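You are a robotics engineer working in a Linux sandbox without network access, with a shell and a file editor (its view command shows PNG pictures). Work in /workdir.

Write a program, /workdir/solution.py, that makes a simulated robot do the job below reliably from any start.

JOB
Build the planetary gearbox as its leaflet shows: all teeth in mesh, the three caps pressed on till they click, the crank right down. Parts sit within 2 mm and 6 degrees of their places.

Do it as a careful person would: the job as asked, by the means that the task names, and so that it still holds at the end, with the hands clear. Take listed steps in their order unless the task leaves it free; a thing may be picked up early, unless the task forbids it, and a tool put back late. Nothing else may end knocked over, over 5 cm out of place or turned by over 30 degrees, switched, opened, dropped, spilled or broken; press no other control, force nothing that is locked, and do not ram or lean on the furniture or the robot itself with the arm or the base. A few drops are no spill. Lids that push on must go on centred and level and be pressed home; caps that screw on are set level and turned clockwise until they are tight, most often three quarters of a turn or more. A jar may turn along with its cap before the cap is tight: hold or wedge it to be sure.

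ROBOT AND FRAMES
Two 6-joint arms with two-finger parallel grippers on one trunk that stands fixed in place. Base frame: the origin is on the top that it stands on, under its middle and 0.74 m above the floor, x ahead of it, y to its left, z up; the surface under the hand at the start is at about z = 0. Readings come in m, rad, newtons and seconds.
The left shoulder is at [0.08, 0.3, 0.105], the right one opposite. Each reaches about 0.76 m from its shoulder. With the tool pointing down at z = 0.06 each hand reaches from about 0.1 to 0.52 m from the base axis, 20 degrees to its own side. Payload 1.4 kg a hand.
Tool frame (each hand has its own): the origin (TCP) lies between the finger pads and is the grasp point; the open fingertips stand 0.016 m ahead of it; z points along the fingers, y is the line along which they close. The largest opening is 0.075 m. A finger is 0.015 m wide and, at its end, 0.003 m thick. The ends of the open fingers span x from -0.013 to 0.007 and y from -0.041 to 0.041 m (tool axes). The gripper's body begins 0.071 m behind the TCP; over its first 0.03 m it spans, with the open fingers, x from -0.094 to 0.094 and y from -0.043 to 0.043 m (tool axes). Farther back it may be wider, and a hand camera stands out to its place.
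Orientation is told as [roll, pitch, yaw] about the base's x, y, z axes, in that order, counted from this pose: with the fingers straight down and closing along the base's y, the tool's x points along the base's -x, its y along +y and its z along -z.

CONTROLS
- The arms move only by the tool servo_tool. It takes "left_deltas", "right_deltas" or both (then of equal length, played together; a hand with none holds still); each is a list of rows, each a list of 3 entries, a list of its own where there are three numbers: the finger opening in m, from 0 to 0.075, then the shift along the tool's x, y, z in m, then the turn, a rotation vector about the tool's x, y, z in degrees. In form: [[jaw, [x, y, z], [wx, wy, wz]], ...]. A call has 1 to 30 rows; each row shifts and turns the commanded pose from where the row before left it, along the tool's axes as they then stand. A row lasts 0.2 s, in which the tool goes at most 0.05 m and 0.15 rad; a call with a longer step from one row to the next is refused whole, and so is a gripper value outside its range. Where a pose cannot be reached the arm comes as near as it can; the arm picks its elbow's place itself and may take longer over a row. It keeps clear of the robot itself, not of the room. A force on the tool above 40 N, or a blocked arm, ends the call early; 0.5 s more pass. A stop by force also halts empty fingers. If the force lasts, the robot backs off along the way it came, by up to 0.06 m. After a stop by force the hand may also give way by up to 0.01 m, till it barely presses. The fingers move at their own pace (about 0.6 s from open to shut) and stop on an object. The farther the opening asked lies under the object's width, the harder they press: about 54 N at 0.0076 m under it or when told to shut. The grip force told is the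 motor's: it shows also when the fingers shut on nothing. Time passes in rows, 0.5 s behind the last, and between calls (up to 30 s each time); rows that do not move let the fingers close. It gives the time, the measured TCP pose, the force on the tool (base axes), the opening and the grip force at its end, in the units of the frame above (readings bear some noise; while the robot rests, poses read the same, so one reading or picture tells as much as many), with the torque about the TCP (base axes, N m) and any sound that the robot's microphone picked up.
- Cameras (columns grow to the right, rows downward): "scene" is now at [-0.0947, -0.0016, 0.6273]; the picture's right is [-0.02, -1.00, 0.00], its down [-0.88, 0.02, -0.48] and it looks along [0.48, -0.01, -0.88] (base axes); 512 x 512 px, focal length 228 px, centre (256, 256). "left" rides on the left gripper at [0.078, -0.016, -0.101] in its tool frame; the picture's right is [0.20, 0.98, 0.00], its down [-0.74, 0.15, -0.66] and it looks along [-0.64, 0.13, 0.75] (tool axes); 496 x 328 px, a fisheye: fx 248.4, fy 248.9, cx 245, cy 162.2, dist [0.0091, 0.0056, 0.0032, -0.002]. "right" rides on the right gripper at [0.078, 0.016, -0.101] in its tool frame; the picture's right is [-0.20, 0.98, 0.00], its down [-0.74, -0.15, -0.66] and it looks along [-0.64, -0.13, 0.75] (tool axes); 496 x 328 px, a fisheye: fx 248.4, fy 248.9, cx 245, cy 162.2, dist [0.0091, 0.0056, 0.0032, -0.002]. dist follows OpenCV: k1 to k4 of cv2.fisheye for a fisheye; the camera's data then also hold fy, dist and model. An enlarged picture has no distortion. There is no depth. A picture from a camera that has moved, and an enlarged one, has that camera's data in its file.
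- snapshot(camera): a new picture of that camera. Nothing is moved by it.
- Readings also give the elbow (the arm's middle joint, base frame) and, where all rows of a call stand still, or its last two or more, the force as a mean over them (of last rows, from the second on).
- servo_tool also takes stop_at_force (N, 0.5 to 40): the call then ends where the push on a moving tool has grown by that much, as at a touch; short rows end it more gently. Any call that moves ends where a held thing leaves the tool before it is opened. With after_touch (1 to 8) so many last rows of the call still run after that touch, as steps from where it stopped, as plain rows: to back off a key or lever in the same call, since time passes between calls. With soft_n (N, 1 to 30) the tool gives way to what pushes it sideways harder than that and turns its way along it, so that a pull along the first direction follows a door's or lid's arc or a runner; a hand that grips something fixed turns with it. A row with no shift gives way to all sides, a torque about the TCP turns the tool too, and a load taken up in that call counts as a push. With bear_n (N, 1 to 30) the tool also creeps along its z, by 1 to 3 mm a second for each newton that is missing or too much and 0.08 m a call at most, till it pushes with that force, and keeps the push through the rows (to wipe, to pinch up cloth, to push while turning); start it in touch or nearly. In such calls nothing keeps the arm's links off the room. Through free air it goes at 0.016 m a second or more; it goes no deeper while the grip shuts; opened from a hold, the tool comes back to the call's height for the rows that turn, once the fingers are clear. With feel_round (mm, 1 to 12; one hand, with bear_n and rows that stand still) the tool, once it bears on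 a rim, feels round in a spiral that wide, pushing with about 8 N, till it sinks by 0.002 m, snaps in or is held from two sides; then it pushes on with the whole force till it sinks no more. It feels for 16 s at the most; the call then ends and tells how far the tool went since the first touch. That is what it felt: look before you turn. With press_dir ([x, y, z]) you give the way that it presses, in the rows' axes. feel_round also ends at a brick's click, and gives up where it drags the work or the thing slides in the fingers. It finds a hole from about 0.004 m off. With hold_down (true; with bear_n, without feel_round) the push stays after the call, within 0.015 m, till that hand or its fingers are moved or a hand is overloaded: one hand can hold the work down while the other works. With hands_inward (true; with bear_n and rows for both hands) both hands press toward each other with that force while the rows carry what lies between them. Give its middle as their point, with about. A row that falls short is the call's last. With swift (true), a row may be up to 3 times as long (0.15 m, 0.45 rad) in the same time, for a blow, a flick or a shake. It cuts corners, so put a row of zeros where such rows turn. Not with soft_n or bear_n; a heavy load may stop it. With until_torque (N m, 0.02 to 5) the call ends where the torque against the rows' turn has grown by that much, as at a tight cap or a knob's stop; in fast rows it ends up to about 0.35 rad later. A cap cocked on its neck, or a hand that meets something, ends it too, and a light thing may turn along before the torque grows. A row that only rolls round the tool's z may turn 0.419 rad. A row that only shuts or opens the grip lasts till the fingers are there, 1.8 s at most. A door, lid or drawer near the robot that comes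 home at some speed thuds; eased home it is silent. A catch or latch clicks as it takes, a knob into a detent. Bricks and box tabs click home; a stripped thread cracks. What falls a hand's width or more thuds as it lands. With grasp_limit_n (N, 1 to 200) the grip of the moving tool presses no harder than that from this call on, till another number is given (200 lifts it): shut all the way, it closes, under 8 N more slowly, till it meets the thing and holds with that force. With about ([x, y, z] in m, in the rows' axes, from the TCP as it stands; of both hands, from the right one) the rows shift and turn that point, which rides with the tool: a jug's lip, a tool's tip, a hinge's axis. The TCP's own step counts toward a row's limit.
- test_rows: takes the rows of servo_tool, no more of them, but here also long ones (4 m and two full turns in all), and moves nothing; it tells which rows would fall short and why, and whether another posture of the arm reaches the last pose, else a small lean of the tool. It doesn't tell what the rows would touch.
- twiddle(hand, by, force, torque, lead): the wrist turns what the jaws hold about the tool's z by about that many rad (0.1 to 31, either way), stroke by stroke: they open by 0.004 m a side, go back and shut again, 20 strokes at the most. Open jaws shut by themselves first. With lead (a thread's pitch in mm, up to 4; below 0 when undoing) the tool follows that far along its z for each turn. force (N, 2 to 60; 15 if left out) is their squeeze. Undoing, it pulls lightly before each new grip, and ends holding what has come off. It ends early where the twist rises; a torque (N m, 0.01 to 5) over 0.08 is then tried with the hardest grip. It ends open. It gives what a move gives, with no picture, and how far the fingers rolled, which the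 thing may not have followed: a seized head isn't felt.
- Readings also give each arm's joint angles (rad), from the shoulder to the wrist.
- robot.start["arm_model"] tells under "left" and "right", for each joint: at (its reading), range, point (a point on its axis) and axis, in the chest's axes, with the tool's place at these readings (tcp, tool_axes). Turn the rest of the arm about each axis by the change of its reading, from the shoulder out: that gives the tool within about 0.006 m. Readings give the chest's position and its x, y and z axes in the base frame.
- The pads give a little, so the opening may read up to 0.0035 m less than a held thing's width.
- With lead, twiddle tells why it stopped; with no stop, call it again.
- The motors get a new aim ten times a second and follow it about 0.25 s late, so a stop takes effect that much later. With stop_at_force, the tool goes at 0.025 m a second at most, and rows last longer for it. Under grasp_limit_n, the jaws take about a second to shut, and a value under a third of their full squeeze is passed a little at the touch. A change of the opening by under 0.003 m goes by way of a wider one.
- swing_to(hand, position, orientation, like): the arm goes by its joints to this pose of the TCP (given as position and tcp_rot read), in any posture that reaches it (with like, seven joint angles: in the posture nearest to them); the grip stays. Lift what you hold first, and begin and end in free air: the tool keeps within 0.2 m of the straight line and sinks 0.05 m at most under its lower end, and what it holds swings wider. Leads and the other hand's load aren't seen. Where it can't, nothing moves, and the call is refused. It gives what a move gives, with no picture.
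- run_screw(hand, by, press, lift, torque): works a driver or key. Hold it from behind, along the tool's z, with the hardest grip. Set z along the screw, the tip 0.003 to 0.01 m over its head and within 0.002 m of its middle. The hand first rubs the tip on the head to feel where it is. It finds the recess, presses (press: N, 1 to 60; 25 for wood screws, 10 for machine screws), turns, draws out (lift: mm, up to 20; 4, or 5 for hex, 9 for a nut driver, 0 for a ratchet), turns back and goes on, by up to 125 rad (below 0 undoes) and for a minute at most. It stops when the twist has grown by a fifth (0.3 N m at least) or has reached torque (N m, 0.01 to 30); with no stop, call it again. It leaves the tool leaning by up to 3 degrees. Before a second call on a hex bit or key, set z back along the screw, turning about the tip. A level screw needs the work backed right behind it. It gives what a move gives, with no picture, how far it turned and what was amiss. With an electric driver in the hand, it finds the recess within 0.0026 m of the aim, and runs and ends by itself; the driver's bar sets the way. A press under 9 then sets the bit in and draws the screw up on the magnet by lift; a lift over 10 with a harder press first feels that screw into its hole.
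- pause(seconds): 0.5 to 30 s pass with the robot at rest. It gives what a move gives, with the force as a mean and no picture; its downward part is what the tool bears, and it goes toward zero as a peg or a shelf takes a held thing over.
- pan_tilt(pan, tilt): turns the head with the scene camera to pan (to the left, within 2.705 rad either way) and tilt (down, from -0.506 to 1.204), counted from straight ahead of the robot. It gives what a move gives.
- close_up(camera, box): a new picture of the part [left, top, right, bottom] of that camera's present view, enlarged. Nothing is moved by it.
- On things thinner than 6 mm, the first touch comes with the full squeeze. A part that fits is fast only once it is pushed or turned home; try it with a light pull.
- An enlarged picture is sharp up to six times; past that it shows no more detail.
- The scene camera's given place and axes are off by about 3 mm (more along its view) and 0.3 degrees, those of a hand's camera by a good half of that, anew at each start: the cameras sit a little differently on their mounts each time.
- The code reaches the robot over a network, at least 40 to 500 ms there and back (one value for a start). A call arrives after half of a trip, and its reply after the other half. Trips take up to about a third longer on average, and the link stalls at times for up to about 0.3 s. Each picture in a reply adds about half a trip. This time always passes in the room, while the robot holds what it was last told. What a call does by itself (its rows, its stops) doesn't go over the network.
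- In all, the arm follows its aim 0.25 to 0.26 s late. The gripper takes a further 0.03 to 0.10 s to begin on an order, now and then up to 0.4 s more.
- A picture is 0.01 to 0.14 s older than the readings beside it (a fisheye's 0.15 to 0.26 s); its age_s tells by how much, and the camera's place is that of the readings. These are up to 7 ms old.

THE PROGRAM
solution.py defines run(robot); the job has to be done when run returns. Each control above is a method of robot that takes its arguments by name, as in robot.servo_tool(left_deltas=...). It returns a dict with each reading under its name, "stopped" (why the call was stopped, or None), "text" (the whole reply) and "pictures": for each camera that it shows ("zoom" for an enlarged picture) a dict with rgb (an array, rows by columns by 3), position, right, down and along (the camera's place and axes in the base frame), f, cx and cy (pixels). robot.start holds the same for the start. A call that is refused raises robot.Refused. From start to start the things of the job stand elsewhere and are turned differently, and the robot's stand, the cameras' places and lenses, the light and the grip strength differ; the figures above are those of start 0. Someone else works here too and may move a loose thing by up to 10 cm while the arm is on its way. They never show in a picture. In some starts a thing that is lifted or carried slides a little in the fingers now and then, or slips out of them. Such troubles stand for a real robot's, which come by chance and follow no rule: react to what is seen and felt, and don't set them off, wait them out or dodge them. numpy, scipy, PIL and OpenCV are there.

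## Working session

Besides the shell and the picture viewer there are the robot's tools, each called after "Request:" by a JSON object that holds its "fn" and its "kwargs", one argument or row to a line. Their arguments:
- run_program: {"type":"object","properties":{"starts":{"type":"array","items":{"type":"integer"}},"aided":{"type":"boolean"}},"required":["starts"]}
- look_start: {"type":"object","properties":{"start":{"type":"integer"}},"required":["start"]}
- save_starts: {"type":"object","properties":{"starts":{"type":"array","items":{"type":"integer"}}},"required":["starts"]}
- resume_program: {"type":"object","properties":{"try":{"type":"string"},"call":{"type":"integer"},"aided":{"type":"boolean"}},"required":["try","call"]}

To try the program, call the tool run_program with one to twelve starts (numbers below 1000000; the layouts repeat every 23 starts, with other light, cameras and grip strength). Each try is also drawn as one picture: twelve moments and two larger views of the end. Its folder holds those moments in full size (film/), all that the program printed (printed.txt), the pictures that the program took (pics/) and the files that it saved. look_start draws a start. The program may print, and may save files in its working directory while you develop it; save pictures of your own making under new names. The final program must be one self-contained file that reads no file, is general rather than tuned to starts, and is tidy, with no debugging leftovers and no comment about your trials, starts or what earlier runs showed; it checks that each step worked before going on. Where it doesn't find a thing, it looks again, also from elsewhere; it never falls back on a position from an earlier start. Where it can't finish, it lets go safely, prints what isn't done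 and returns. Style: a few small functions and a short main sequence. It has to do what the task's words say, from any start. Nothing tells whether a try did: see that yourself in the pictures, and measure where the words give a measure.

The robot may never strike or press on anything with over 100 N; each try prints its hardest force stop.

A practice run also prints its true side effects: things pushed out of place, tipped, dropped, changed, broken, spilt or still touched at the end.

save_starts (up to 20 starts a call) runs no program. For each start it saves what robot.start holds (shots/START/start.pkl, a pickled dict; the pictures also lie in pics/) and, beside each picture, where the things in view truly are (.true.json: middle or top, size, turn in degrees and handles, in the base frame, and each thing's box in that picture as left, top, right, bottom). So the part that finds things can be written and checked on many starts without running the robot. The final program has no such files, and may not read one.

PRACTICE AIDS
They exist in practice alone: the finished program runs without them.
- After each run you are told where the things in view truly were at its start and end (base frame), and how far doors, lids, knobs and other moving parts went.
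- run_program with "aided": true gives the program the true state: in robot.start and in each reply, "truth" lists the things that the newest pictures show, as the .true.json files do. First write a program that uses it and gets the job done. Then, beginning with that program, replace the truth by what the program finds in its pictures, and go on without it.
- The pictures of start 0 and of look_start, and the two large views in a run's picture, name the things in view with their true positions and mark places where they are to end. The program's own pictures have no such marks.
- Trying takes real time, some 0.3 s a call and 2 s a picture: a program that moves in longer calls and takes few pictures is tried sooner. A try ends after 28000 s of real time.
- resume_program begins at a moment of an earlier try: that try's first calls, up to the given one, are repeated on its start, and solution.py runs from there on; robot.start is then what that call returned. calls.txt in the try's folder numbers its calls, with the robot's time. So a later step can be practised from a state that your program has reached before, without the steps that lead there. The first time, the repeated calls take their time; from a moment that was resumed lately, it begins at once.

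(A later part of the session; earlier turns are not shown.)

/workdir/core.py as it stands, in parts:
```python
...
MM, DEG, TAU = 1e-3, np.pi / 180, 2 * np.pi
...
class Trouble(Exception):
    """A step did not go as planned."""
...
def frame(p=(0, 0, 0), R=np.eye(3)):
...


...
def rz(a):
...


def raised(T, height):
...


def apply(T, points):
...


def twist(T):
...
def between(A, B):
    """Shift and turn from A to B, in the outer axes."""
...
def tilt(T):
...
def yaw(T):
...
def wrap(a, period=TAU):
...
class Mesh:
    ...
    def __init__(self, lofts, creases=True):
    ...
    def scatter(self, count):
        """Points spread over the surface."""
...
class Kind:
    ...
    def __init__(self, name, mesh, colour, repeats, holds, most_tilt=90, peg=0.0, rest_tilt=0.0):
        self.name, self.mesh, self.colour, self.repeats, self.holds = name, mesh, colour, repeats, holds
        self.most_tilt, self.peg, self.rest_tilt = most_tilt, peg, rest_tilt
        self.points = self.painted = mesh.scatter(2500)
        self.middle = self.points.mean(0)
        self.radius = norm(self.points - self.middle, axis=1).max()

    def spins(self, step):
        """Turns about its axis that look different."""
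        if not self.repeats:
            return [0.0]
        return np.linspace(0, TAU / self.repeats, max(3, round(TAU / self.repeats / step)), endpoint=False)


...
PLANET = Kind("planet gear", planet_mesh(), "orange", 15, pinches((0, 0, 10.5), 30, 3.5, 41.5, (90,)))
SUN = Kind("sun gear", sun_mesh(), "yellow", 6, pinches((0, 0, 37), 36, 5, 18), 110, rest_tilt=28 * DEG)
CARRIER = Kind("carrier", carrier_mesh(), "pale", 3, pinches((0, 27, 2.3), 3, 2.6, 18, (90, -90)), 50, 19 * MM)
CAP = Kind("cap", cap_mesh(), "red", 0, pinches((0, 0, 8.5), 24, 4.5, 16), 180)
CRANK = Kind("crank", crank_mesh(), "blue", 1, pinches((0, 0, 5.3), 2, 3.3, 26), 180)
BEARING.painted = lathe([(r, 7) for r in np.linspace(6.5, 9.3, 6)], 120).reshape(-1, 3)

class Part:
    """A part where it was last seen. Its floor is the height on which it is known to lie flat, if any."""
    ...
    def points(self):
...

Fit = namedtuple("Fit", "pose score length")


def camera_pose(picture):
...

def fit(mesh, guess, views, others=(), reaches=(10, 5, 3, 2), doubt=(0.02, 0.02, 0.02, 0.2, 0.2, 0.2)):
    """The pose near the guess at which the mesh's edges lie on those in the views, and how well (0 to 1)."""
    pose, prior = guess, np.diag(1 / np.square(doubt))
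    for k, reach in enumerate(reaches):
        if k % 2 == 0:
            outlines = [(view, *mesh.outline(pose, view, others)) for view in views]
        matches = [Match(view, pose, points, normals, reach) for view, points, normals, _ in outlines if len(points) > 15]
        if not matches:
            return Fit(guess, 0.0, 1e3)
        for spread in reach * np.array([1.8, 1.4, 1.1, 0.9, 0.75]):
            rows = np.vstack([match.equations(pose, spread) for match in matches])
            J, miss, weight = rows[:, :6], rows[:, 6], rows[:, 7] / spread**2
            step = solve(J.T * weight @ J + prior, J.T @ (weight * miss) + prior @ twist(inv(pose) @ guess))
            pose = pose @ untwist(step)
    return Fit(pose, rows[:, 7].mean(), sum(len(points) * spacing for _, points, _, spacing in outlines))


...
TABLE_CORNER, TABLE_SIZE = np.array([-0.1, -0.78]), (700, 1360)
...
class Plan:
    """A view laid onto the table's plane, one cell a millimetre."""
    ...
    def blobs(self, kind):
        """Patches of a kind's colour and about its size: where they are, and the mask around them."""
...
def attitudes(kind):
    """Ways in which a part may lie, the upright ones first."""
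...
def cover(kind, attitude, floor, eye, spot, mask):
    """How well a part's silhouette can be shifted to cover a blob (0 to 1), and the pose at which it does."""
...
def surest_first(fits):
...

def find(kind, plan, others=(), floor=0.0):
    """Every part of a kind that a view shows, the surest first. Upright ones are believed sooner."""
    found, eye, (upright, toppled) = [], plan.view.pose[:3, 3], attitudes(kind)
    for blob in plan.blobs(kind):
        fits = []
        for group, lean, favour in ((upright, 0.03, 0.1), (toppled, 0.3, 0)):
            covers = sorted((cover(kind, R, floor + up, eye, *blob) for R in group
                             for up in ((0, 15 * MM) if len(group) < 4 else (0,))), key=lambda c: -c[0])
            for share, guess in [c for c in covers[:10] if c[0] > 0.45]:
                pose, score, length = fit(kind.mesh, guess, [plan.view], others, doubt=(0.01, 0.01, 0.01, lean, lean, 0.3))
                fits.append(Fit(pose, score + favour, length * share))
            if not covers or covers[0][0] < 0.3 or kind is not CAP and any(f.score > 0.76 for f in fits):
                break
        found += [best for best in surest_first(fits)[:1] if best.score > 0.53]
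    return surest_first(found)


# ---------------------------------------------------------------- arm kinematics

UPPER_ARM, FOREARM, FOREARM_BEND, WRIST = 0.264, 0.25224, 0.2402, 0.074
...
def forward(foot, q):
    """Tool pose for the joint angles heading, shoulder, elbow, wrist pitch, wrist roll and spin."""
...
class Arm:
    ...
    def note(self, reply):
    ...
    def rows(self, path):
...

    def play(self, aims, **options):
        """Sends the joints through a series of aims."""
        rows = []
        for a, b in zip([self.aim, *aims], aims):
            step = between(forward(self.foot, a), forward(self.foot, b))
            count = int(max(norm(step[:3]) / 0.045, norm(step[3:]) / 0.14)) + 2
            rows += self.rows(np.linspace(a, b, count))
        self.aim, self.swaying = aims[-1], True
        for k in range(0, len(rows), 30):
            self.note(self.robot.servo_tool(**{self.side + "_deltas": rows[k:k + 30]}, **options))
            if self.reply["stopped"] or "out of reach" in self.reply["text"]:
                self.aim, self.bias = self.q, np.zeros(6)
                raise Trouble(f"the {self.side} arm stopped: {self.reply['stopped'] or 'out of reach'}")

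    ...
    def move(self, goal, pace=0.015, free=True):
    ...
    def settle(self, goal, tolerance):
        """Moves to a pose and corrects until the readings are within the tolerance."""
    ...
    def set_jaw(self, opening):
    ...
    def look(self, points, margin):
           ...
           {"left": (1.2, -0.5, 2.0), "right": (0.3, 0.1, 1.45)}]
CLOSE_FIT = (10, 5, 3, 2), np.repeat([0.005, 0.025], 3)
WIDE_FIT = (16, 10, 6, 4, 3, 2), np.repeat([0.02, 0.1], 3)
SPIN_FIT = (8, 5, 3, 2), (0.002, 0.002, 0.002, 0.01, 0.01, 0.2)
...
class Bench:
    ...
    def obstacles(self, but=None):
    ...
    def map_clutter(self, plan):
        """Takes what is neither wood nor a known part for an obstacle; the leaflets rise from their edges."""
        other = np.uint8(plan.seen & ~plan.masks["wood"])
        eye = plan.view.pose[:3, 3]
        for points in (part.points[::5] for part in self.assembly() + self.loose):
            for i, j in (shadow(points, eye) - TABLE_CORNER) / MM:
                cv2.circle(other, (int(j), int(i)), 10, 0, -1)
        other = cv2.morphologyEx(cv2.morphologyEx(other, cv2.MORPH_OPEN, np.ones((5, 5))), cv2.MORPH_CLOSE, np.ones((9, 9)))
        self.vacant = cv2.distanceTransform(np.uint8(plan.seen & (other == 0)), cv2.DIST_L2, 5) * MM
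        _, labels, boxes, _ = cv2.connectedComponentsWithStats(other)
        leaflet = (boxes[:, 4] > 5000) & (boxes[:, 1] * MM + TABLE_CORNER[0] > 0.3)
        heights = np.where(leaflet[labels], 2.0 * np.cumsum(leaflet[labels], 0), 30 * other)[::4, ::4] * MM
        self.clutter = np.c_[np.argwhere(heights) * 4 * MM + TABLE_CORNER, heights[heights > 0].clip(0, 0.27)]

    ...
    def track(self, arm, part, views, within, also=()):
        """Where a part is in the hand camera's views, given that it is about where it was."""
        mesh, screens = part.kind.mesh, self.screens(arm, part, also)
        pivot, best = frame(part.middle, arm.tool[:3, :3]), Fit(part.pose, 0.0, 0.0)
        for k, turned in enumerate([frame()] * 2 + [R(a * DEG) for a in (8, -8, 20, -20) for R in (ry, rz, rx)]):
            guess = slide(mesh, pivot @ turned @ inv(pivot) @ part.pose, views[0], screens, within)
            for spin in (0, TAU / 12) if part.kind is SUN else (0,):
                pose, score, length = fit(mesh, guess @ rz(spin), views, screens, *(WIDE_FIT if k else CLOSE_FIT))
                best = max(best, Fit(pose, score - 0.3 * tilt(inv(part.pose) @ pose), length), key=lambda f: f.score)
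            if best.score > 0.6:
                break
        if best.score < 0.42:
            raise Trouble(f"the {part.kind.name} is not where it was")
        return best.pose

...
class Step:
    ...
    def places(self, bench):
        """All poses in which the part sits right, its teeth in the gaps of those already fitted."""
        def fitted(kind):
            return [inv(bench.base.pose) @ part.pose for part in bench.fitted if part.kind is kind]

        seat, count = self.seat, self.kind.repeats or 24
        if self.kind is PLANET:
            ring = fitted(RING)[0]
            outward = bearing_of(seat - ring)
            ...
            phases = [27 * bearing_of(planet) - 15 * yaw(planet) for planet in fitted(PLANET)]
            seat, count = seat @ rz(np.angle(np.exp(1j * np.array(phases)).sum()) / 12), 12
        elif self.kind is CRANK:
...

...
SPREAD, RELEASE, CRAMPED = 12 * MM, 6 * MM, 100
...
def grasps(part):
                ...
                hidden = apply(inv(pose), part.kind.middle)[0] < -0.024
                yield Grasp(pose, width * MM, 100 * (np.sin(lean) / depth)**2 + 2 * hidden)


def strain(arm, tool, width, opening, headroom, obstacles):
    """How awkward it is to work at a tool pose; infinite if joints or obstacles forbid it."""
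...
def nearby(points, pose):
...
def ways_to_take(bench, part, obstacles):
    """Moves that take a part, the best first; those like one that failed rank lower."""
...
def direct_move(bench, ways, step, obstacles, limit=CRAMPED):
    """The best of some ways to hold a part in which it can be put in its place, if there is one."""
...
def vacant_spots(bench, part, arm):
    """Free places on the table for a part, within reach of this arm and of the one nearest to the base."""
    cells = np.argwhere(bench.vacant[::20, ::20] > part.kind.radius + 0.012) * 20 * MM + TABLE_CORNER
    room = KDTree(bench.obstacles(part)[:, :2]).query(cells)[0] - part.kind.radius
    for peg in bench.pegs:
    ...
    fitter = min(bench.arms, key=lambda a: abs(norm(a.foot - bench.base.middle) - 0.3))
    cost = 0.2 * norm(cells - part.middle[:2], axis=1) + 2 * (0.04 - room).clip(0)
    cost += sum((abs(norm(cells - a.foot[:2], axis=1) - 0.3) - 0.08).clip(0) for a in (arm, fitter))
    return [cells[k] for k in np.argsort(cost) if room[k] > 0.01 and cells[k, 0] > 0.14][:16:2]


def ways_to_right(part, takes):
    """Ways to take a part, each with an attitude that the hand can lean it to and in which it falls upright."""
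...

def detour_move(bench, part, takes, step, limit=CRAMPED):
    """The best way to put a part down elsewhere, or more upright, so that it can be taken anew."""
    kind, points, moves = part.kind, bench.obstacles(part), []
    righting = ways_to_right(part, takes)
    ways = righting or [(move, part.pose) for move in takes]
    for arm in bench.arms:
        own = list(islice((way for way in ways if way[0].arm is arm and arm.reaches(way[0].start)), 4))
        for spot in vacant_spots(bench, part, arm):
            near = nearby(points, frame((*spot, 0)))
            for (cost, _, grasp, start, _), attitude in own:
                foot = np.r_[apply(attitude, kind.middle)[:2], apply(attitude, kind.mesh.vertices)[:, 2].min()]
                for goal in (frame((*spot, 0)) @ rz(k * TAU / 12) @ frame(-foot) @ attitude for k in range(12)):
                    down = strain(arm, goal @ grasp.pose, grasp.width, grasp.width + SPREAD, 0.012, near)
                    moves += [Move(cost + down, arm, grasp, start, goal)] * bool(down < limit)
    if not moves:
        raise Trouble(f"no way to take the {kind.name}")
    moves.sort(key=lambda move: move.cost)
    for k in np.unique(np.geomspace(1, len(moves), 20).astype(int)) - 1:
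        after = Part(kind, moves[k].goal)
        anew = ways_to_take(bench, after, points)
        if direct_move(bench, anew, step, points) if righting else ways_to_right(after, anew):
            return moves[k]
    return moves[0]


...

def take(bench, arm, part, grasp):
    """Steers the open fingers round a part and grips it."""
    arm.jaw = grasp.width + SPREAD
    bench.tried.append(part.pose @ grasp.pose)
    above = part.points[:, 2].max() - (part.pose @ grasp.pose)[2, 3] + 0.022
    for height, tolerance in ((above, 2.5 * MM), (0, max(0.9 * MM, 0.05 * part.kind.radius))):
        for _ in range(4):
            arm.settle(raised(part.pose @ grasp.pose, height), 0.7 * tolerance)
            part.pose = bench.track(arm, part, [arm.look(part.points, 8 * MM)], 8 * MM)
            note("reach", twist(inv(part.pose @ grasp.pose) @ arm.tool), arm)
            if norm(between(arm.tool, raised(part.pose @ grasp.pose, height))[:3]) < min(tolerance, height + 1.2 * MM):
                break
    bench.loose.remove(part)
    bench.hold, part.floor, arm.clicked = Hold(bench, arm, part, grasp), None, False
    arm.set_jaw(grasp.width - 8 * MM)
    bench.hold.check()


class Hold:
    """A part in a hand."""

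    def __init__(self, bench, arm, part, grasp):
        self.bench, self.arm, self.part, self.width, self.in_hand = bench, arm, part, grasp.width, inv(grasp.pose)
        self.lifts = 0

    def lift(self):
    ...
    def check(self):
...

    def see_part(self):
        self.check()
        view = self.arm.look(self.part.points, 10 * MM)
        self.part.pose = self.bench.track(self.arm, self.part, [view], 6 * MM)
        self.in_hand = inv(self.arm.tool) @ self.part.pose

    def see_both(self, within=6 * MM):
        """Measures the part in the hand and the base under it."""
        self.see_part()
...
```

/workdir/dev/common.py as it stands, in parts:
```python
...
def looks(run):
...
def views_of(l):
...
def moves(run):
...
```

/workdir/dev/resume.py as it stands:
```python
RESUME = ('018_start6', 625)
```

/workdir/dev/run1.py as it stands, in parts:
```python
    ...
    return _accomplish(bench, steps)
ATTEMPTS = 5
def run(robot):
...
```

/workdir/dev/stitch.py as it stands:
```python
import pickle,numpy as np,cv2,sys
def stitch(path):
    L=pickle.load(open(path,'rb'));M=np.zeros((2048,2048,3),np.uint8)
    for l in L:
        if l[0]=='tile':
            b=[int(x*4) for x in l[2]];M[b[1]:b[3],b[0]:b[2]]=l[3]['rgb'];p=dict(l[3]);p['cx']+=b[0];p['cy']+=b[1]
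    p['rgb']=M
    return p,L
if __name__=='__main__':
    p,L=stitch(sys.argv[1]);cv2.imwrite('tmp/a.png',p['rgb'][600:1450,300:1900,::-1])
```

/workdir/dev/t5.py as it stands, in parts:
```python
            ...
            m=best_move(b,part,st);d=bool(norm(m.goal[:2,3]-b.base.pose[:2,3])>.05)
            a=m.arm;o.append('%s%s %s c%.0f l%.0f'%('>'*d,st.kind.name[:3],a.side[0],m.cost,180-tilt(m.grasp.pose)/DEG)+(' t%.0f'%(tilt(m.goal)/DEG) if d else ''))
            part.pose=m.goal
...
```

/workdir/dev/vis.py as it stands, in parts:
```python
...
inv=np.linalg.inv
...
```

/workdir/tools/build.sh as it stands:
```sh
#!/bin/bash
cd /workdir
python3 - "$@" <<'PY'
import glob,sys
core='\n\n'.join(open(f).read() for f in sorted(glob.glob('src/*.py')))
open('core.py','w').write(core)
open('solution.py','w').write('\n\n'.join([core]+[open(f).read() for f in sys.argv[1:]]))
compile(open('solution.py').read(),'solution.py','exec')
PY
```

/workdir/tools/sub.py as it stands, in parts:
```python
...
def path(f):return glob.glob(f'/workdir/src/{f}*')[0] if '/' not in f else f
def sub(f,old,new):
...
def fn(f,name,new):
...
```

```bash
cd /workdir; for d in runs/020*; do echo == $d; grep -v survey $d/dev.txt | sed 's/ off .*//; s/ F .* g/ g/' | cut -c1-135; done
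```

```text
== runs/020_start0
   find #1 sun gear ['256.6 -224.8 5.9 t32 s0.83']
move cost 1.2 goal 237.9 -57.3 9.4 tilt 0 call 25
  take right 256.6 -224.8 5.9 tilt 32 lean 20
   reach #2 [-5.6 -0.7 -24.6 | 0.2 0.4 -0.3] g30.4 s 0.69 0.00
   reach #3 [-3.3 0.7 0.9 | 0.1 0.0 -0.0] g30.4 s 0.63 0.00
   reach #4 [0.7 0.1 1.2 | -0.0 0.1 0.0] g30.4 s 0.65 0.00
   reach #5 [-0.2 1.0 -0.5 | -0.4 -0.0 0.1] g30.4 s 0.61 0.00
   held #6 [-0.6 -1.1 -0.6 | -1.7 0.7 1.3] g16.6 s 0.74 0.00
direct 0.3932454133242491
   over #8 [8.8 -7.0 45.8 | -1.0 2.4 0.3] g16.6 s 0.78 0.77
== runs/020_start10
   find #1 sun gear ['258.0 -338.1 22.0 t107 s0.71']
move cost 9.6 goal 331.1 -45.2 2.0 tilt 30 call 18
  take right 258.0 -338.1 22.0 tilt 107 lean 80
   reach #2 [19.2 -7.0 -32.7 | 0.3 0.4 -0.2] g29.8 s 0.61 0.00
   reach #3 [-0.1 0.2 0.0 | 0.0 0.2 0.2] g29.8 s 0.64 0.00
   held #4 [-0.2 -0.3 -0.2 | -0.1 0.2 0.2] g16.5 s 0.64 0.00
put 336.0 -40.7 7.7 tilt 28 call 38
   find #6 sun gear ['338.7 -32.6 2.6 t30 s0.66']
move cost 1.4 goal 229.3 46.3 9.4 tilt 0 call 45
  take left 338.7 -32.6 2.6 tilt 30 lean 20
   reach #7 [6.8 -1.3 -25.9 | 0.3 0.2 0.1] g30.6 s 0.60 0.00
   reach #8 [-0.3 11.8 -23.5 | 20.3 -0.1 56.4] g30.6 s 0.60 0.00
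   reach #9 [1.0 1.9 -0.8 | 10.5 4.1 1.9] g30.6 s 0.63 0.00
   reach #10 [-0.7 -1.2 0.5 | 10.1 4.2 1.7] g30.6 s 0.61 0.00
   reach #11 [0.0 0.4 -1.0 | 10.1 4.2 1.9] g30.6 s 0.63 0.00
   held #12 [3.6 5.9 -0.7 | 9.0 -4.7 7.5] g17.1 s 0.61 0.00
direct 1.0721773546569384
   over #14 [3.9 -23.7 53.2 | -3.2 -5.1 1.5] g17.0 s 0.61 0.61
== runs/020_start3
   find #1 sun gear ['182.4 -543.4 23.0 t105 s0.65']
move cost 9.6 goal 271.1 -614.8 2.1 tilt 30 call 22
  take right 182.4 -543.4 23.0 tilt 105 lean 80
   reach #2 [15.1 5.8 -34.8 | -0.8 -2.6 -0.9] g30.2 s 0.62 0.00
   reach #3 [14.1 1.2 -33.4 | -0.9 -1.9 -0.5] g30.2 s 0.60 0.00
   reach #4 [-1.4 0.7 -2.1 | -0.3 -0.1 -0.0] g30.2 s 0.61 0.00
   reach #5 [-0.4 -0.8 0.4 | 0.0 0.1 0.1] g30.2 s 0.60 0.00
   held #6 [0.5 0.7 -0.4 | -0.7 -0.4 58.4] g16.5 s 0.59 0.00
put 277.0 -621.9 14.4 tilt 27 call 48
   find #8 sun gear ['284.0 -623.7 3.6 t24 s0.73']
move cost 1.6 goal 287.2 -266.8 9.4 tilt 0 call 52
  take right 284.0 -623.7 3.6 tilt 24 lean 20
   reach #9 [-1.1 1.7 -27.1 | 0.6 -1.2 -0.2] g30.2 s 0.67 0.00
   reach #10 [2.3 -1.1 -22.1 | -0.0 -0.3 0.2] g30.2 s 0.65 0.00
   reach #11 [3.1 -1.3 -27.1 | 0.1 -0.7 0.2] g30.2 s 0.67 0.00
   reach #12 [-1.7 -0.2 -1.7 | 0.1 -0.0 -0.0] g30.2 s 0.66 0.00
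   reach #13 [-0.3 0.1 -0.4 | 0.2 0.0 -0.0] g30.2 s 0.68 0.00
   held #14 [-0.0 -0.1 -0.6 | -0.0 0.2 -0.1] g16.5 s 0.66 0.00
direct 0.3559633376902751
   over #16 [-10.8 0.2 39.8 | 1.9 2.4 -2.2] g16.5 s 0.67 0.76
== runs/020_start4
   find #1 sun gear []
   find #2 sun gear []
TROUBLE the sun gear is gone 2 19
   find #3 sun gear ['285.6 -596.2 26.4 t103 s0.57']
move cost 3.7 goal 261.2 -594.0 20.7 tilt 103 call 33
  take right 285.6 -596.2 26.4 tilt 103 lean 125
   reach #4 [-14.1 0.7 -29.6 | -0.1 0.8 -0.2] g30.2 s 0.60 0.00
   reach #5 [-1.8 2.6 2.1 | 24.8 0.1 -17.2] g30.2 s 0.58 0.00
   reach #6 [-1.1 2.9 -1.9 | -1.1 -0.5 -0.8] g30.2 s 0.61 0.00
   reach #7 [-1.4 2.9 -1.7 | -0.7 -0.0 -0.1] g30.1 s 0.60 0.00
   reach #8 [-1.5 2.8 -1.6 | -0.7 -0.0 -0.0] g30.1 s 0.58 0.00
   held #9 [-0.9 -3.8 -2.4 | -1.5 1.1 17.0] g16.5 s 0.62 0.00
put 260.2 -593.1 17.9 tilt 102 call 75
   find #11 sun gear []
   find #12 sun gear ['271.5 -598.5 24.9 t107 s0.66']
move cost 4.1 goal 260.9 -643.0 22.0 tilt 107 call 80
  take right 271.5 -598.5 24.9 tilt 107 lean 130
   reach #13 [-11.4 20.4 -23.3 | 22.4 0.1 -21.5] g30.2 s 0.57 0.00
   reach #14 [-16.9 17.5 -35.3 | -0.4 -1.9 0.2] g30.2 s 0.59 0.00
   reach #15 [-11.3 13.7 -32.0 | 0.0 -0.3 0.1] g30.2 s 0.59 0.00
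   reach #16 [-0.8 5.6 -2.5 | 23.8 -0.9 -19.3] g30.2 s 0.62 0.00
   reach #17 [-8.0 2.8 -6.0 | -1.2 -1.9 0.4] g30.1 s 0.64 0.00
   reach #18 [-1.7 11.1 -1.6 | 21.5 -1.2 -19.7] g30.0 s 0.65 0.00
m(step[3:]) / 0.1)], free)
    ~~~~~~~~~~~^^^^^^^^^^^^^^^^^^^^^^^^^^^^^^^^^^^^^^^^^^^^^^^^^^^^^^^^^^^^^^^^^^^^^^^^^^^^^^^^^^^^^^^^^^^^^^^^^^^^^^^^^^^^^
  File "solution.py", line 628, in follow
    self.play([*(path + self.bias + way * lag), path[-1] + self.bias + way[-1] * lag])
    ~~~~~~~~~^^^^^^^^^^^^^^^^^^^^^^^^^^^^^^^^^^^^^^^^^^^^^^^^^^^^^^^^^^^^^^^^^^^^^^^^^
  File "solution.py", line 618, in play
    self.note(self.robot.servo_tool(**{self.side + "_deltas": rows[k:k + 30]}, **options))
              ~~~~~~~~~~~~~~~~~~~~~^^^^^^^^^^^^^^^^^^^^^^^^^^^^^^^^^^^^^^^^^^^^^^^^^^^^^^
  File "solution.py", line 1440, in call
    return a(**k)
           ~~~~~~~~~~~~^^
Refused: row 1 steps farther than a row can; nothing moved
```

View /workdir/runs/020_start4/film.png

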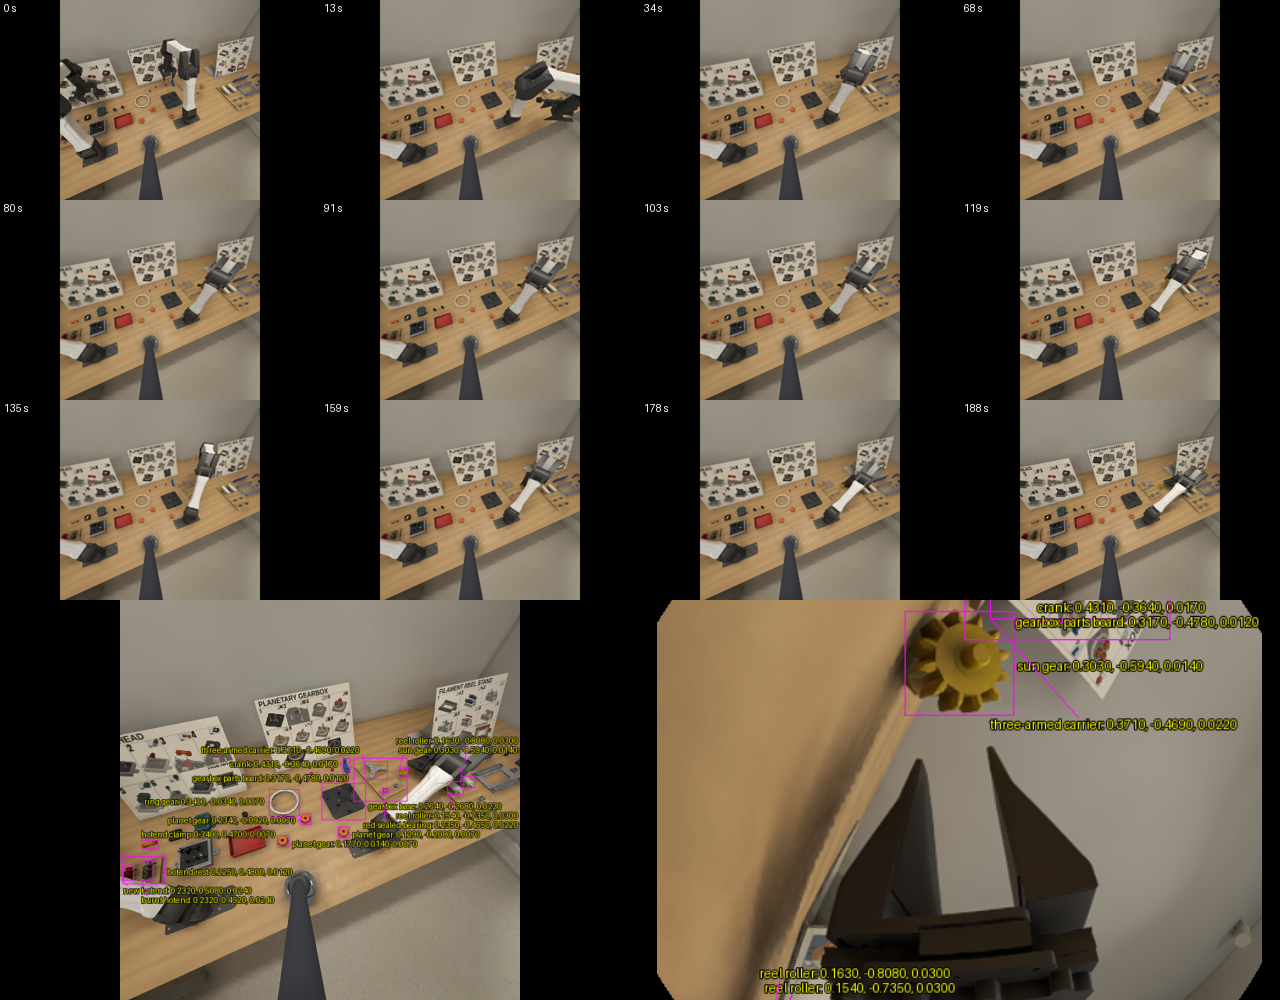

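```bash
cd /workdir && python3 tools/show.py 4 0.7 020_start4:1,2,3,4,5,11,12,13 020_start10:6,7,8,9; python3 - <<'E'
import sys;sys.path.insert(0,'/workdir/dev')
from common import *
last=None
for m in moves('020_start4'):
    if m[2]=='right' and (last is None or abs(m[3]-last).max()>.15):print(m[0],m[3],m[4]);last=m[3]
E
```

```text
0 [ 0.01  0.46  1.29  1.42  0.   -0.01] [ 0.01  0.46  1.29  1.42  0.   -0.01]
4 [-2.3   0.41  1.24  1.45  0.   -0.  ] [-2.07 -0.14  1.85  1.37 -0.    0.  ]
16 [-0.92  0.24  1.64  0.87 -0.09 -0.43] [-0.91  0.23  1.66  0.85 -0.1  -0.45]
20 [-2.3   0.41  1.23  1.46  0.    0.  ] [-2.3   0.4   1.24  1.46 -0.   -0.01]
31 [-0.92  0.24  1.64  0.87 -0.09 -0.43] [-0.92  0.23  1.67  0.86 -0.09 -0.43]
38 [-0.95  0.35  1.83  0.59 -0.11 -0.42] [-0.95  0.33  1.83  0.6  -0.1  -0.42]
43 [-1.17  0.23  2.1   0.24  0.39 -0.56] [-1.17  0.23  2.1   0.26  0.37 -0.55]
66 [-1.18  0.13  1.87  0.59  0.39 -0.55] [-1.18  0.14  1.89  0.57  0.38 -0.56]
69 [-1.14  0.67  1.1   1.46  0.65  0.6 ] [-1.15  0.65  1.11  1.45  0.64  0.59]
72 [-1.14  0.7   1.36  1.18  0.66  0.59] [-1.15  0.68  1.36  1.18  0.64  0.6 ]
76 [-1.15  0.65  1.1   1.47  0.66  0.6 ] [-1.15  0.67  1.11  1.47  0.65  0.59]
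77 [-0.67  0.73  1.05  1.5  -0.47  0.28] [-0.68  0.72  1.05  1.49 -0.46  0.29]
81 [-0.92  0.26  1.79  0.7   0.17  0.57] [-0.92  0.27  1.79  0.71  0.16  0.57]
84 [-1.12  0.53  1.45  1.07  0.56  0.46] [-1.11  0.51  1.47  1.06  0.55  0.47]
98 [-1.24  0.91  1.22  1.33  0.89  0.5 ] [-1.25  0.89  1.23  1.33  0.87  0.5 ]
112 [-1.35  1.08  1.29  1.52  1.34  1.4 ] [-1.33  0.98  1.24  1.51  1.34  1.33]
```

View /workdir/tmp/a.png

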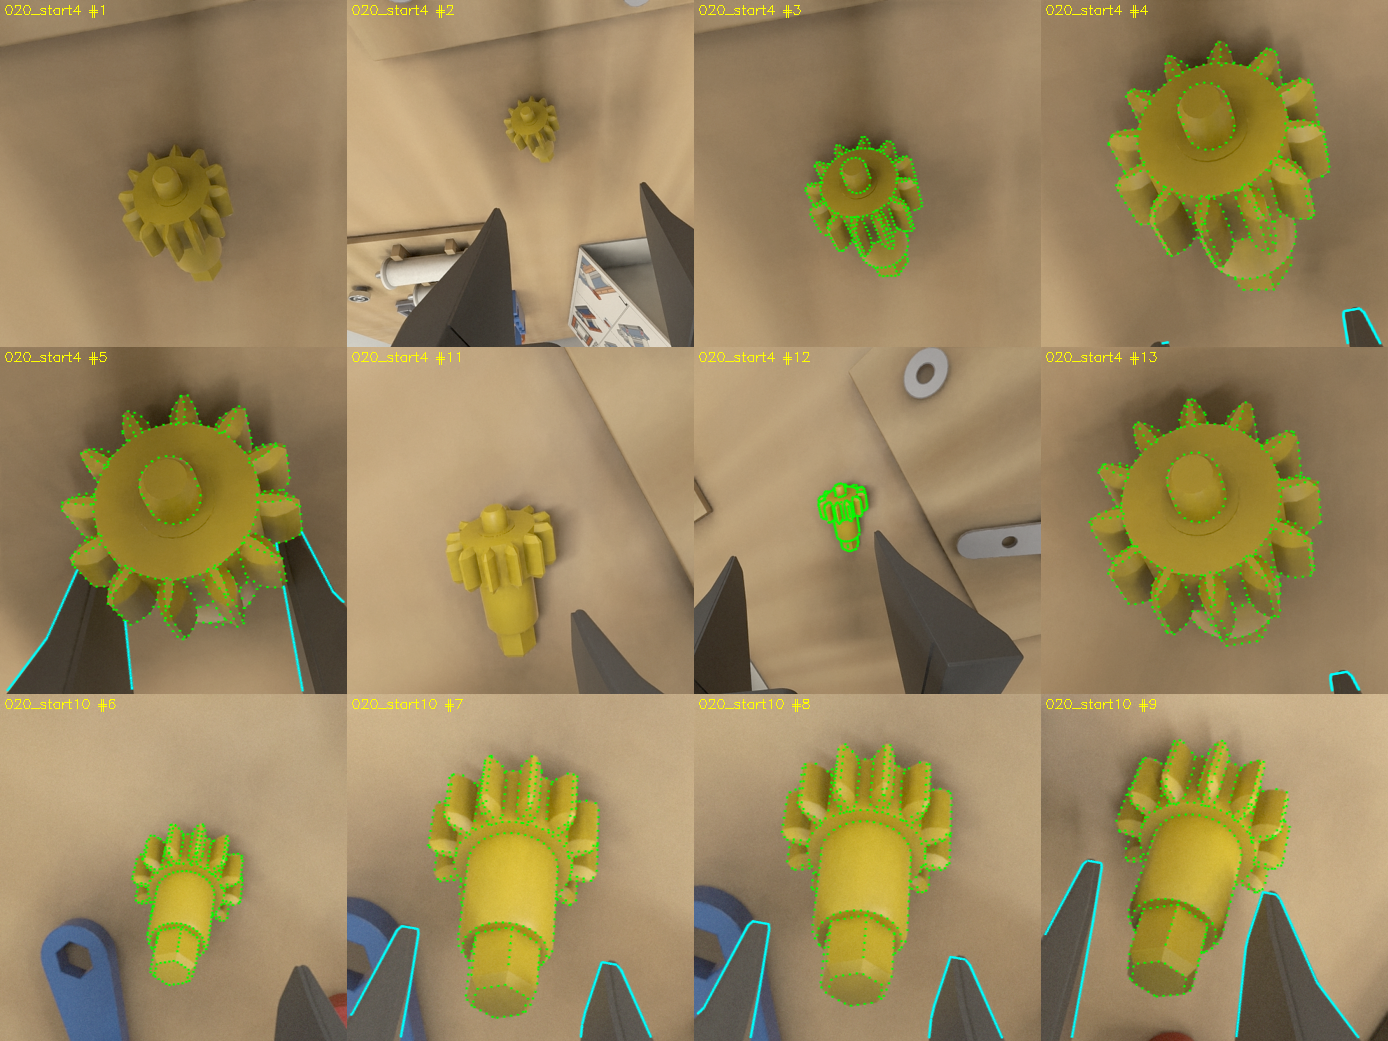

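```bash
cd /workdir && python3 - <<'E'
import sys;sys.path.insert(0,'tools')
from sub import *
sub('25','''        self.points = self.painted = mesh.scatter(2500)
''','''        self.points = self.painted = mesh.scatter(2500)
        self.pitch = self.period = TAU / repeats if repeats else 1e-6
''')
fn('25','spins','''
    def spins(self, step):
        """Turns about its axis that look different."""
        return np.linspace(0, self.period, max(3, round(self.period / step)) if self.repeats else 1, endpoint=False)
''')
sub('25','"yellow", 6,','"yellow", 12,')
sub('25','BEARING.painted =','SUN.period = TAU / 6\nBEARING.painted =')
sub('65','seat, count = seat @ rz(np.angle(np.exp(1j * np.array(phases)).sum()) / 12), 12','seat = seat @ rz(np.angle(np.exp(1j * np.array(phases)).sum()) / 12)')
sub('60','for spin in (0, TAU / 12) if part.kind is SUN else (0,):','for spin in np.arange(0, 0.9 * part.kind.period, part.kind.pitch):')
fn('80','see_part','''
    def see_part(self):
        self.check()
        seen = self.bench.track(self.arm, self.part, [self.arm.look(self.part.points, 10 * MM)], 6 * MM)
        spin = yaw(inv(self.part.pose) @ seen)
        self.part.pose = seen @ rz(wrap(spin, self.part.kind.pitch) - spin)
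        self.in_hand = inv(self.arm.tool) @ self.part.pose
''')
fn('80','take','''
def take(bench, arm, part, grasp):
    """Steers the open fingers round a part and grips it."""
    arm.jaw, planned, target = grasp.width + SPREAD, part.pose, part.pose @ grasp.pose
    bench.tried.append(target)
    above = part.points[:, 2].max() - target[2, 3] + 0.022
    for height, tolerance in ((above, 2.5 * MM), (0, max(0.9 * MM, 0.05 * part.kind.radius))):
        for _ in range(4):
            arm.settle(raised(target, height), 0.7 * tolerance)
            part.pose = bench.track(arm, part, [arm.look(part.points, 8 * MM)], 8 * MM)
            if tilt(inv(planned) @ part.pose) > 12 * DEG:
                raise Trouble(f"the {part.kind.name} has tipped")
            target = part.pose @ rz(yaw(inv(part.pose) @ planned)) @ grasp.pose
            note("reach", twist(inv(target) @ arm.tool), arm)
            if norm(between(arm.tool, raised(target, height))[:3]) < min(1.3 * tolerance, height + 1.3 * MM):
                break
    bench.loose.remove(part)
    bench.hold, part.floor, arm.clicked = Hold(bench, arm, part, grasp.width, inv(target) @ part.pose), None, False
    arm.set_jaw(grasp.width - 8 * MM)
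    bench.hold.check()
''')
sub('80','''    def __init__(self, bench, arm, part, grasp):
        self.bench, self.arm, self.part, self.width, self.in_hand = bench, arm, part, grasp.width, inv(grasp.pose)
        self.lifts = 0
''','''    def __init__(self, bench, arm, part, width, in_hand):
        self.bench, self.arm, self.part, self.width, self.in_hand, self.lifts = bench, arm, part, width, in_hand, 0
''')
sub('55','''            step = between(forward(self.foot, a), forward(self.foot, b))
            count = int(max(norm(step[:3]) / 0.045, norm(step[3:]) / 0.14)) + 2
            rows += self.rows(np.linspace(a, b, count))
''','''            longest = max(max(norm(shift) / 0.045, norm(spin) / 8) for _, shift, spin in self.rows(np.linspace(a, b, 5)))
            rows += self.rows(np.linspace(a, b, int(4 * longest) + 2))
''')
sub('55','def play(self, aims, **options):','def play(self, aims):')
sub('55','rows[k:k + 30]}, **options))','rows[k:k + 30]}))')
sub('70','100 * (np.sin(lean) / depth)**2','100 * (np.sin(min(abs(lean), TAU / 4)) / depth)**2')
E
tools/build.sh; cat dev/t7.py; cat > tmp/x.py <<'E'
import sys;sys.path.insert(0,'/workdir/dev')
from common import *
import core
f0=core.fit
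for run,ns in(('020_start4',(1,2,3,11,12)),('020_start3',(1,8)),('020_start10',(1,6)),('020_start0',(1,))):
  L=looks(run)
  for n in ns:
    l=L[n];P=Plan(views_of(l)[0]);o=[]
    for R in((10,5,3,2),(16,10,6,4,3,2)):
        sc=[]
        def f(*a,**k):r=f0(*a,reaches=R,**k);sc.append(r.score);return r
        core.fit=f;t0=time.time();F=find(SUN,P,(),l['floor']);o.append(' '.join('%.2f'%s for s in sorted(sc)[::-1][:4])+' (%d) %.1fs'%(len(sc),time.time()-t0))
    print(run,n,' | '.join(o))
E
python3 tmp/x.py
```

```text
from common import *
for a in sys.argv[1:]:
    run,ns=a.split(':');L=looks(run)
    for n in map(int,ns.split(',')):
        l=L[n];t0=time.time();print(run,n,[(f.pose[:3,3].round(3),int(tilt(f.pose)/DEG),round(float(f.score),2)) for f in find(KINDS[l['kind'][5:]],Plan(views_of(l)[0]),(),l['floor'])],'%.1fs'%(time.time()-t0))
020_start4 1 0.25 0.18 0.17 0.16 (16) 0.5s | 0.63 0.62 0.17 0.17 (16) 0.6s
020_start4 2 0.31 0.30 0.30 0.29 (16) 0.5s | 0.30 0.30 0.30 0.29 (16) 0.6s
020_start4 3 0.57 0.18 0.18 0.17 (16) 0.5s | 0.63 0.18 0.18 0.18 (16) 0.6s
020_start4 11 0.39 0.25 0.23 0.21 (16) 0.5s | 0.64 0.63 0.27 0.26 (16) 0.6s
020_start4 12 0.66 0.47 0.41 0.39 (16) 0.4s | 0.68 0.68 0.67 0.67 (16) 0.6s
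020_start3 1 0.65 0.60 0.49 0.30 (16) 0.5s | 0.64 0.64 0.60 0.59 (16) 0.6s
020_start3 8 0.73 0.60 0.54 0.49 (16) 0.5s | 0.73 0.73 0.62 0.62 (16) 0.6s
020_start10 1 0.71 0.63 0.51 0.35 (16) 0.5s | 0.72 0.72 0.66 0.65 (16) 0.6s
020_start10 6 0.66 0.55 0.36 0.34 (16) 0.5s | 0.64 0.63 0.56 0.30 (16) 0.6s
020_start0 1 0.83 0.47 0.42 0.31 (16) 0.5s | 0.84 0.84 0.71 0.70 (16) 0.6s
```

```bash
cd /workdir && python3 - <<'E'
import sys;sys.path.insert(0,'tools')
from sub import *
fn('35','find','''
def find(kind, plan, others=(), floor=0.0):
    """Every part of a kind that a view shows, the surest first. Upright ones are believed sooner."""
    found, eye, (upright, toppled) = [], plan.view.pose[:3, 3], attitudes(kind)
    for blob in plan.blobs(kind):
        fits, reaches = [], FAR_REACHES if plan.view.f / eye[2] > 2500 else NEAR_REACHES
        for group, lean, favour in ((upright, 0.03, 0.1), (toppled, 0.3, 0)):
            covers = sorted((cover(kind, R, floor + up, eye, *blob) for R in group
                             for up in ((0, 15 * MM) if len(group) < 4 else (0,))), key=lambda c: -c[0])
            for k, (share, guess) in enumerate(covers[:60]):
                if share < 0.45 + k / 400 or k >= 10 and any(f.score > 0.6 for f in fits):
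                    break
                pose, score, length = fit(kind.mesh, guess, [plan.view], others, reaches, (0.01, 0.01, 0.01, lean, lean, 0.3))
                fits.append(Fit(pose, score + favour, length * share))
            if not covers or covers[0][0] < 0.3 or kind is not CAP and any(f.score > 0.76 for f in fits):
                break
        found += [best for best in surest_first(fits)[:1] if best.score > 0.53]
    return surest_first(found)
''')
sub('30','Fit = namedtuple("Fit", "pose score length")\n','Fit = namedtuple("Fit", "pose score length")\nNEAR_REACHES, FAR_REACHES = (10, 5, 3, 2), (16, 10, 6, 4, 3, 2)\n')
sub('30','reaches=(10, 5, 3, 2)','reaches=NEAR_REACHES')
sub('60','CLOSE_FIT = (10, 5, 3, 2),','CLOSE_FIT = NEAR_REACHES,')
sub('60','WIDE_FIT = (16, 10, 6, 4, 3, 2),','WIDE_FIT = FAR_REACHES,')
fn('70','detour_move','''
def detour_move(bench, part, takes, step, limit=CRAMPED):
    """The best way to put a part down elsewhere, or more upright, so that it can be taken anew."""
    kind, points, moves = part.kind, bench.obstacles(part), []
    righting = ways_to_right(part, takes)
    ways = righting or [(move, part.pose) for move in takes]
    for arm in bench.arms:
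        own = list(islice((way for way in ways if way[0].arm is arm and arm.reaches(way[0].start)), 4))
        for spot in vacant_spots(bench, part, arm) if own else ():
            near = nearby(points, frame((*spot, 0)))
            for where in (frame((*spot, 0)) @ rz(k * TAU / 12) for k in range(12)):
                moves.append(min((laid_down(kind, *way, where, near) for way in own), key=lambda move: move.cost))
    moves = sorted((move for move in moves if move.cost < limit), key=lambda move: move.cost)
    if not moves:
        raise Trouble(f"no way to take the {kind.name}")

    def whole_cost(move):
        after = Part(kind, move.goal)
        anew = ways_to_take(bench, after, points)
        sequels = [direct_move(bench, anew[:8], step, points)] if righting else [m for m, _ in ways_to_right(after, anew)]
        return move.cost + min([CRAMPED] + [sequel.cost for sequel in sequels if sequel])

    return min((moves[k] for k in np.unique(np.geomspace(1, len(moves), 30).astype(int)) - 1), key=whole_cost)
''')
sub('70','def detour_move(','''def laid_down(kind, move, attitude, where, obstacles):
    """A move that ends with the part resting on the table in some attitude."""
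    foot = np.r_[apply(attitude, kind.middle)[:2], apply(attitude, kind.mesh.vertices)[:, 2].min()]
    goal, width = where @ frame(-foot) @ attitude, move.grasp.width
    return move._replace(goal=goal, cost=move.cost + strain(move.arm, goal @ move.grasp.pose, width, width + SPREAD, 0.012, obstacles))


def detour_move(''')
E
tools/build.sh; python3 dev/t7.py 020_start4:1,2,3,11,12; sed -i "s/(' t%.0f'%(tilt(m.goal)\/DEG) if d else '')/(' t%.0f @%s'%(tilt(m.goal)\/DEG,m.goal[:2,3]) if d else '')/" dev/t5.py; python3 dev/t5.py 020_start4 020_start3 020_start10 020_start0 018_start9
```

```text
020_start4 1 [(array([ 0.29, -0.6 ,  0.03]), 102, 0.63)] 0.8s
020_start4 2 [(array([ 0.29, -0.59,  0.03]), 103, 0.72)] 0.6s
020_start4 3 [(array([ 0.29, -0.6 ,  0.03]), 102, 0.63)] 0.7s
020_start4 11 [(array([ 0.27, -0.6 ,  0.03]), 106, 0.64)] 0.8s
020_start4 12 [(array([ 0.27, -0.6 ,  0.03]), 106, 0.66)] 0.6s
020_start4 11 [('sun gear', 107)] 9s
   bea r c0 l0|rin r c0 l0|pla r c1 l0|pla r c0 l0|pla r c1 l0|>sun r c5 l105 t107 @[ 0.22 -0.64]|>sun r c8 l70 t28 @[ 0.23 -0.66]|sun r c1 l10|car r c1 l0|cap r c1 l0|cap r c1 l0|cap r c2 l10|cra r c0 l0 5s
020_start3 11 [('sun gear', 108)] 7s
   bea r c1 l0|rin r c0 l0|pla r c0 l0|pla r c0 l0|pla r c1 l0|>sun r c16 l85 t35 @[ 0.25 -0.63]|sun r c2 l20|car r c1 l0|cap r c1 l10|cap r c1 l0|cap r c3 l10|cra r c1 l0 2s
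020_start10 11 [('sun gear', 108)] 10s
   bea r c0 l0|rin l c0 l0|pla l c1 l0|pla l c0 l0|pla l c0 l0|>sun r c10 l80 t30 @[0.35 0.15]|sun l c1 l10|car r c1 l0|cap r c1 l0|cap l c0 l0|cap l c2 l20|cra r c1 l0 3s
020_start0 11 [('sun gear', 26)] 9s
   bea r c0 l0|rin l c0 l0|pla l c1 l0|pla l c0 l0|pla l c0 l0|sun r c1 l20|car r c2 l10|cap r c1 l10|cap l c1 l0|cap l c2 l20|cra r c2 l10 2s
018_start9 11 [] 10s
   bea r c2 l0|rin l c0 l0|pla l c0 l0|pla l c1 l0|pla r c2 l0|sun r c0 l0|car r c1 l0|cap r c1 l10|cap r c0 l0|cap r c1 l0|cra r c0 l0 2s
```

```bash
cd /workdir && python3 - <<'E'
import sys;sys.path.insert(0,'tools')
from sub import *
sub('60','30 * other)','45 * other)')
sub('70','''    cells = np.argwhere(bench.vacant[::20, ::20] > part.kind.radius + 0.012) * 20 * MM + TABLE_CORNER
''','''    free = bench.vacant[::20, ::20] - part.kind.radius
    cells, free = np.argwhere(free > 0.012) * 20 * MM + TABLE_CORNER, free[free > 0.012]
''')
sub('70','+ 2 * (0.04 - room).clip(0)\n','+ 2 * (0.04 - room).clip(0) + (0.1 - free).clip(0)\n')
E
tools/build.sh; python3 dev/t5.py 020_start4 020_start3 020_start10; echo "RESUME = None" > dev/resume.py; sed -i 's/^ATTEMPTS = 5/ATTEMPTS = 6/' dev/run1.py; tools/build.sh dev/log.py dev/resume.py dev/run1.py; df -h . | tail -1; du -sh runs
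```

```text
020_start4 11 [('sun gear', 107)] 9s
   bea r c0 l0|rin r c0 l0|pla r c1 l0|pla r c0 l0|pla r c1 l0|>sun r c5 l105 t107 @[ 0.29 -0.1 ]|>sun l c8 l70 t28 @[ 0.19 -0.04]|sun r c1 l10|car r c1 l0|cap r c1 l0|cap r c1 l0|cap r c2 l10|cra r c0 l0 6s
020_start3 11 [('sun gear', 108)] 7s
   bea r c1 l0|rin r c0 l0|pla r c0 l0|pla r c0 l0|pla r c1 l0|>sun r c5 l105 t108 @[ 0.33 -0.58]|>sun r c8 l75 t29 @[ 0.31 -0.58]|sun r c1 l20|car r c1 l0|cap r c1 l10|cap r c1 l0|cap r c3 l10|cra r c1 l0 5s
020_start10 11 [('sun gear', 108)] 9s
   bea r c0 l0|rin l c0 l0|pla l c1 l0|pla l c0 l0|pla l c0 l0|>sun r c14 l80 t30 @[0.35 0.17]|sun l c1 l10|car r c1 l0|cap r c1 l0|cap l c0 l0|cap l c2 l20|cra r c1 l0 3s
/dev/vda        252G  2.6G   79G   4% /
1.2G	runs
```

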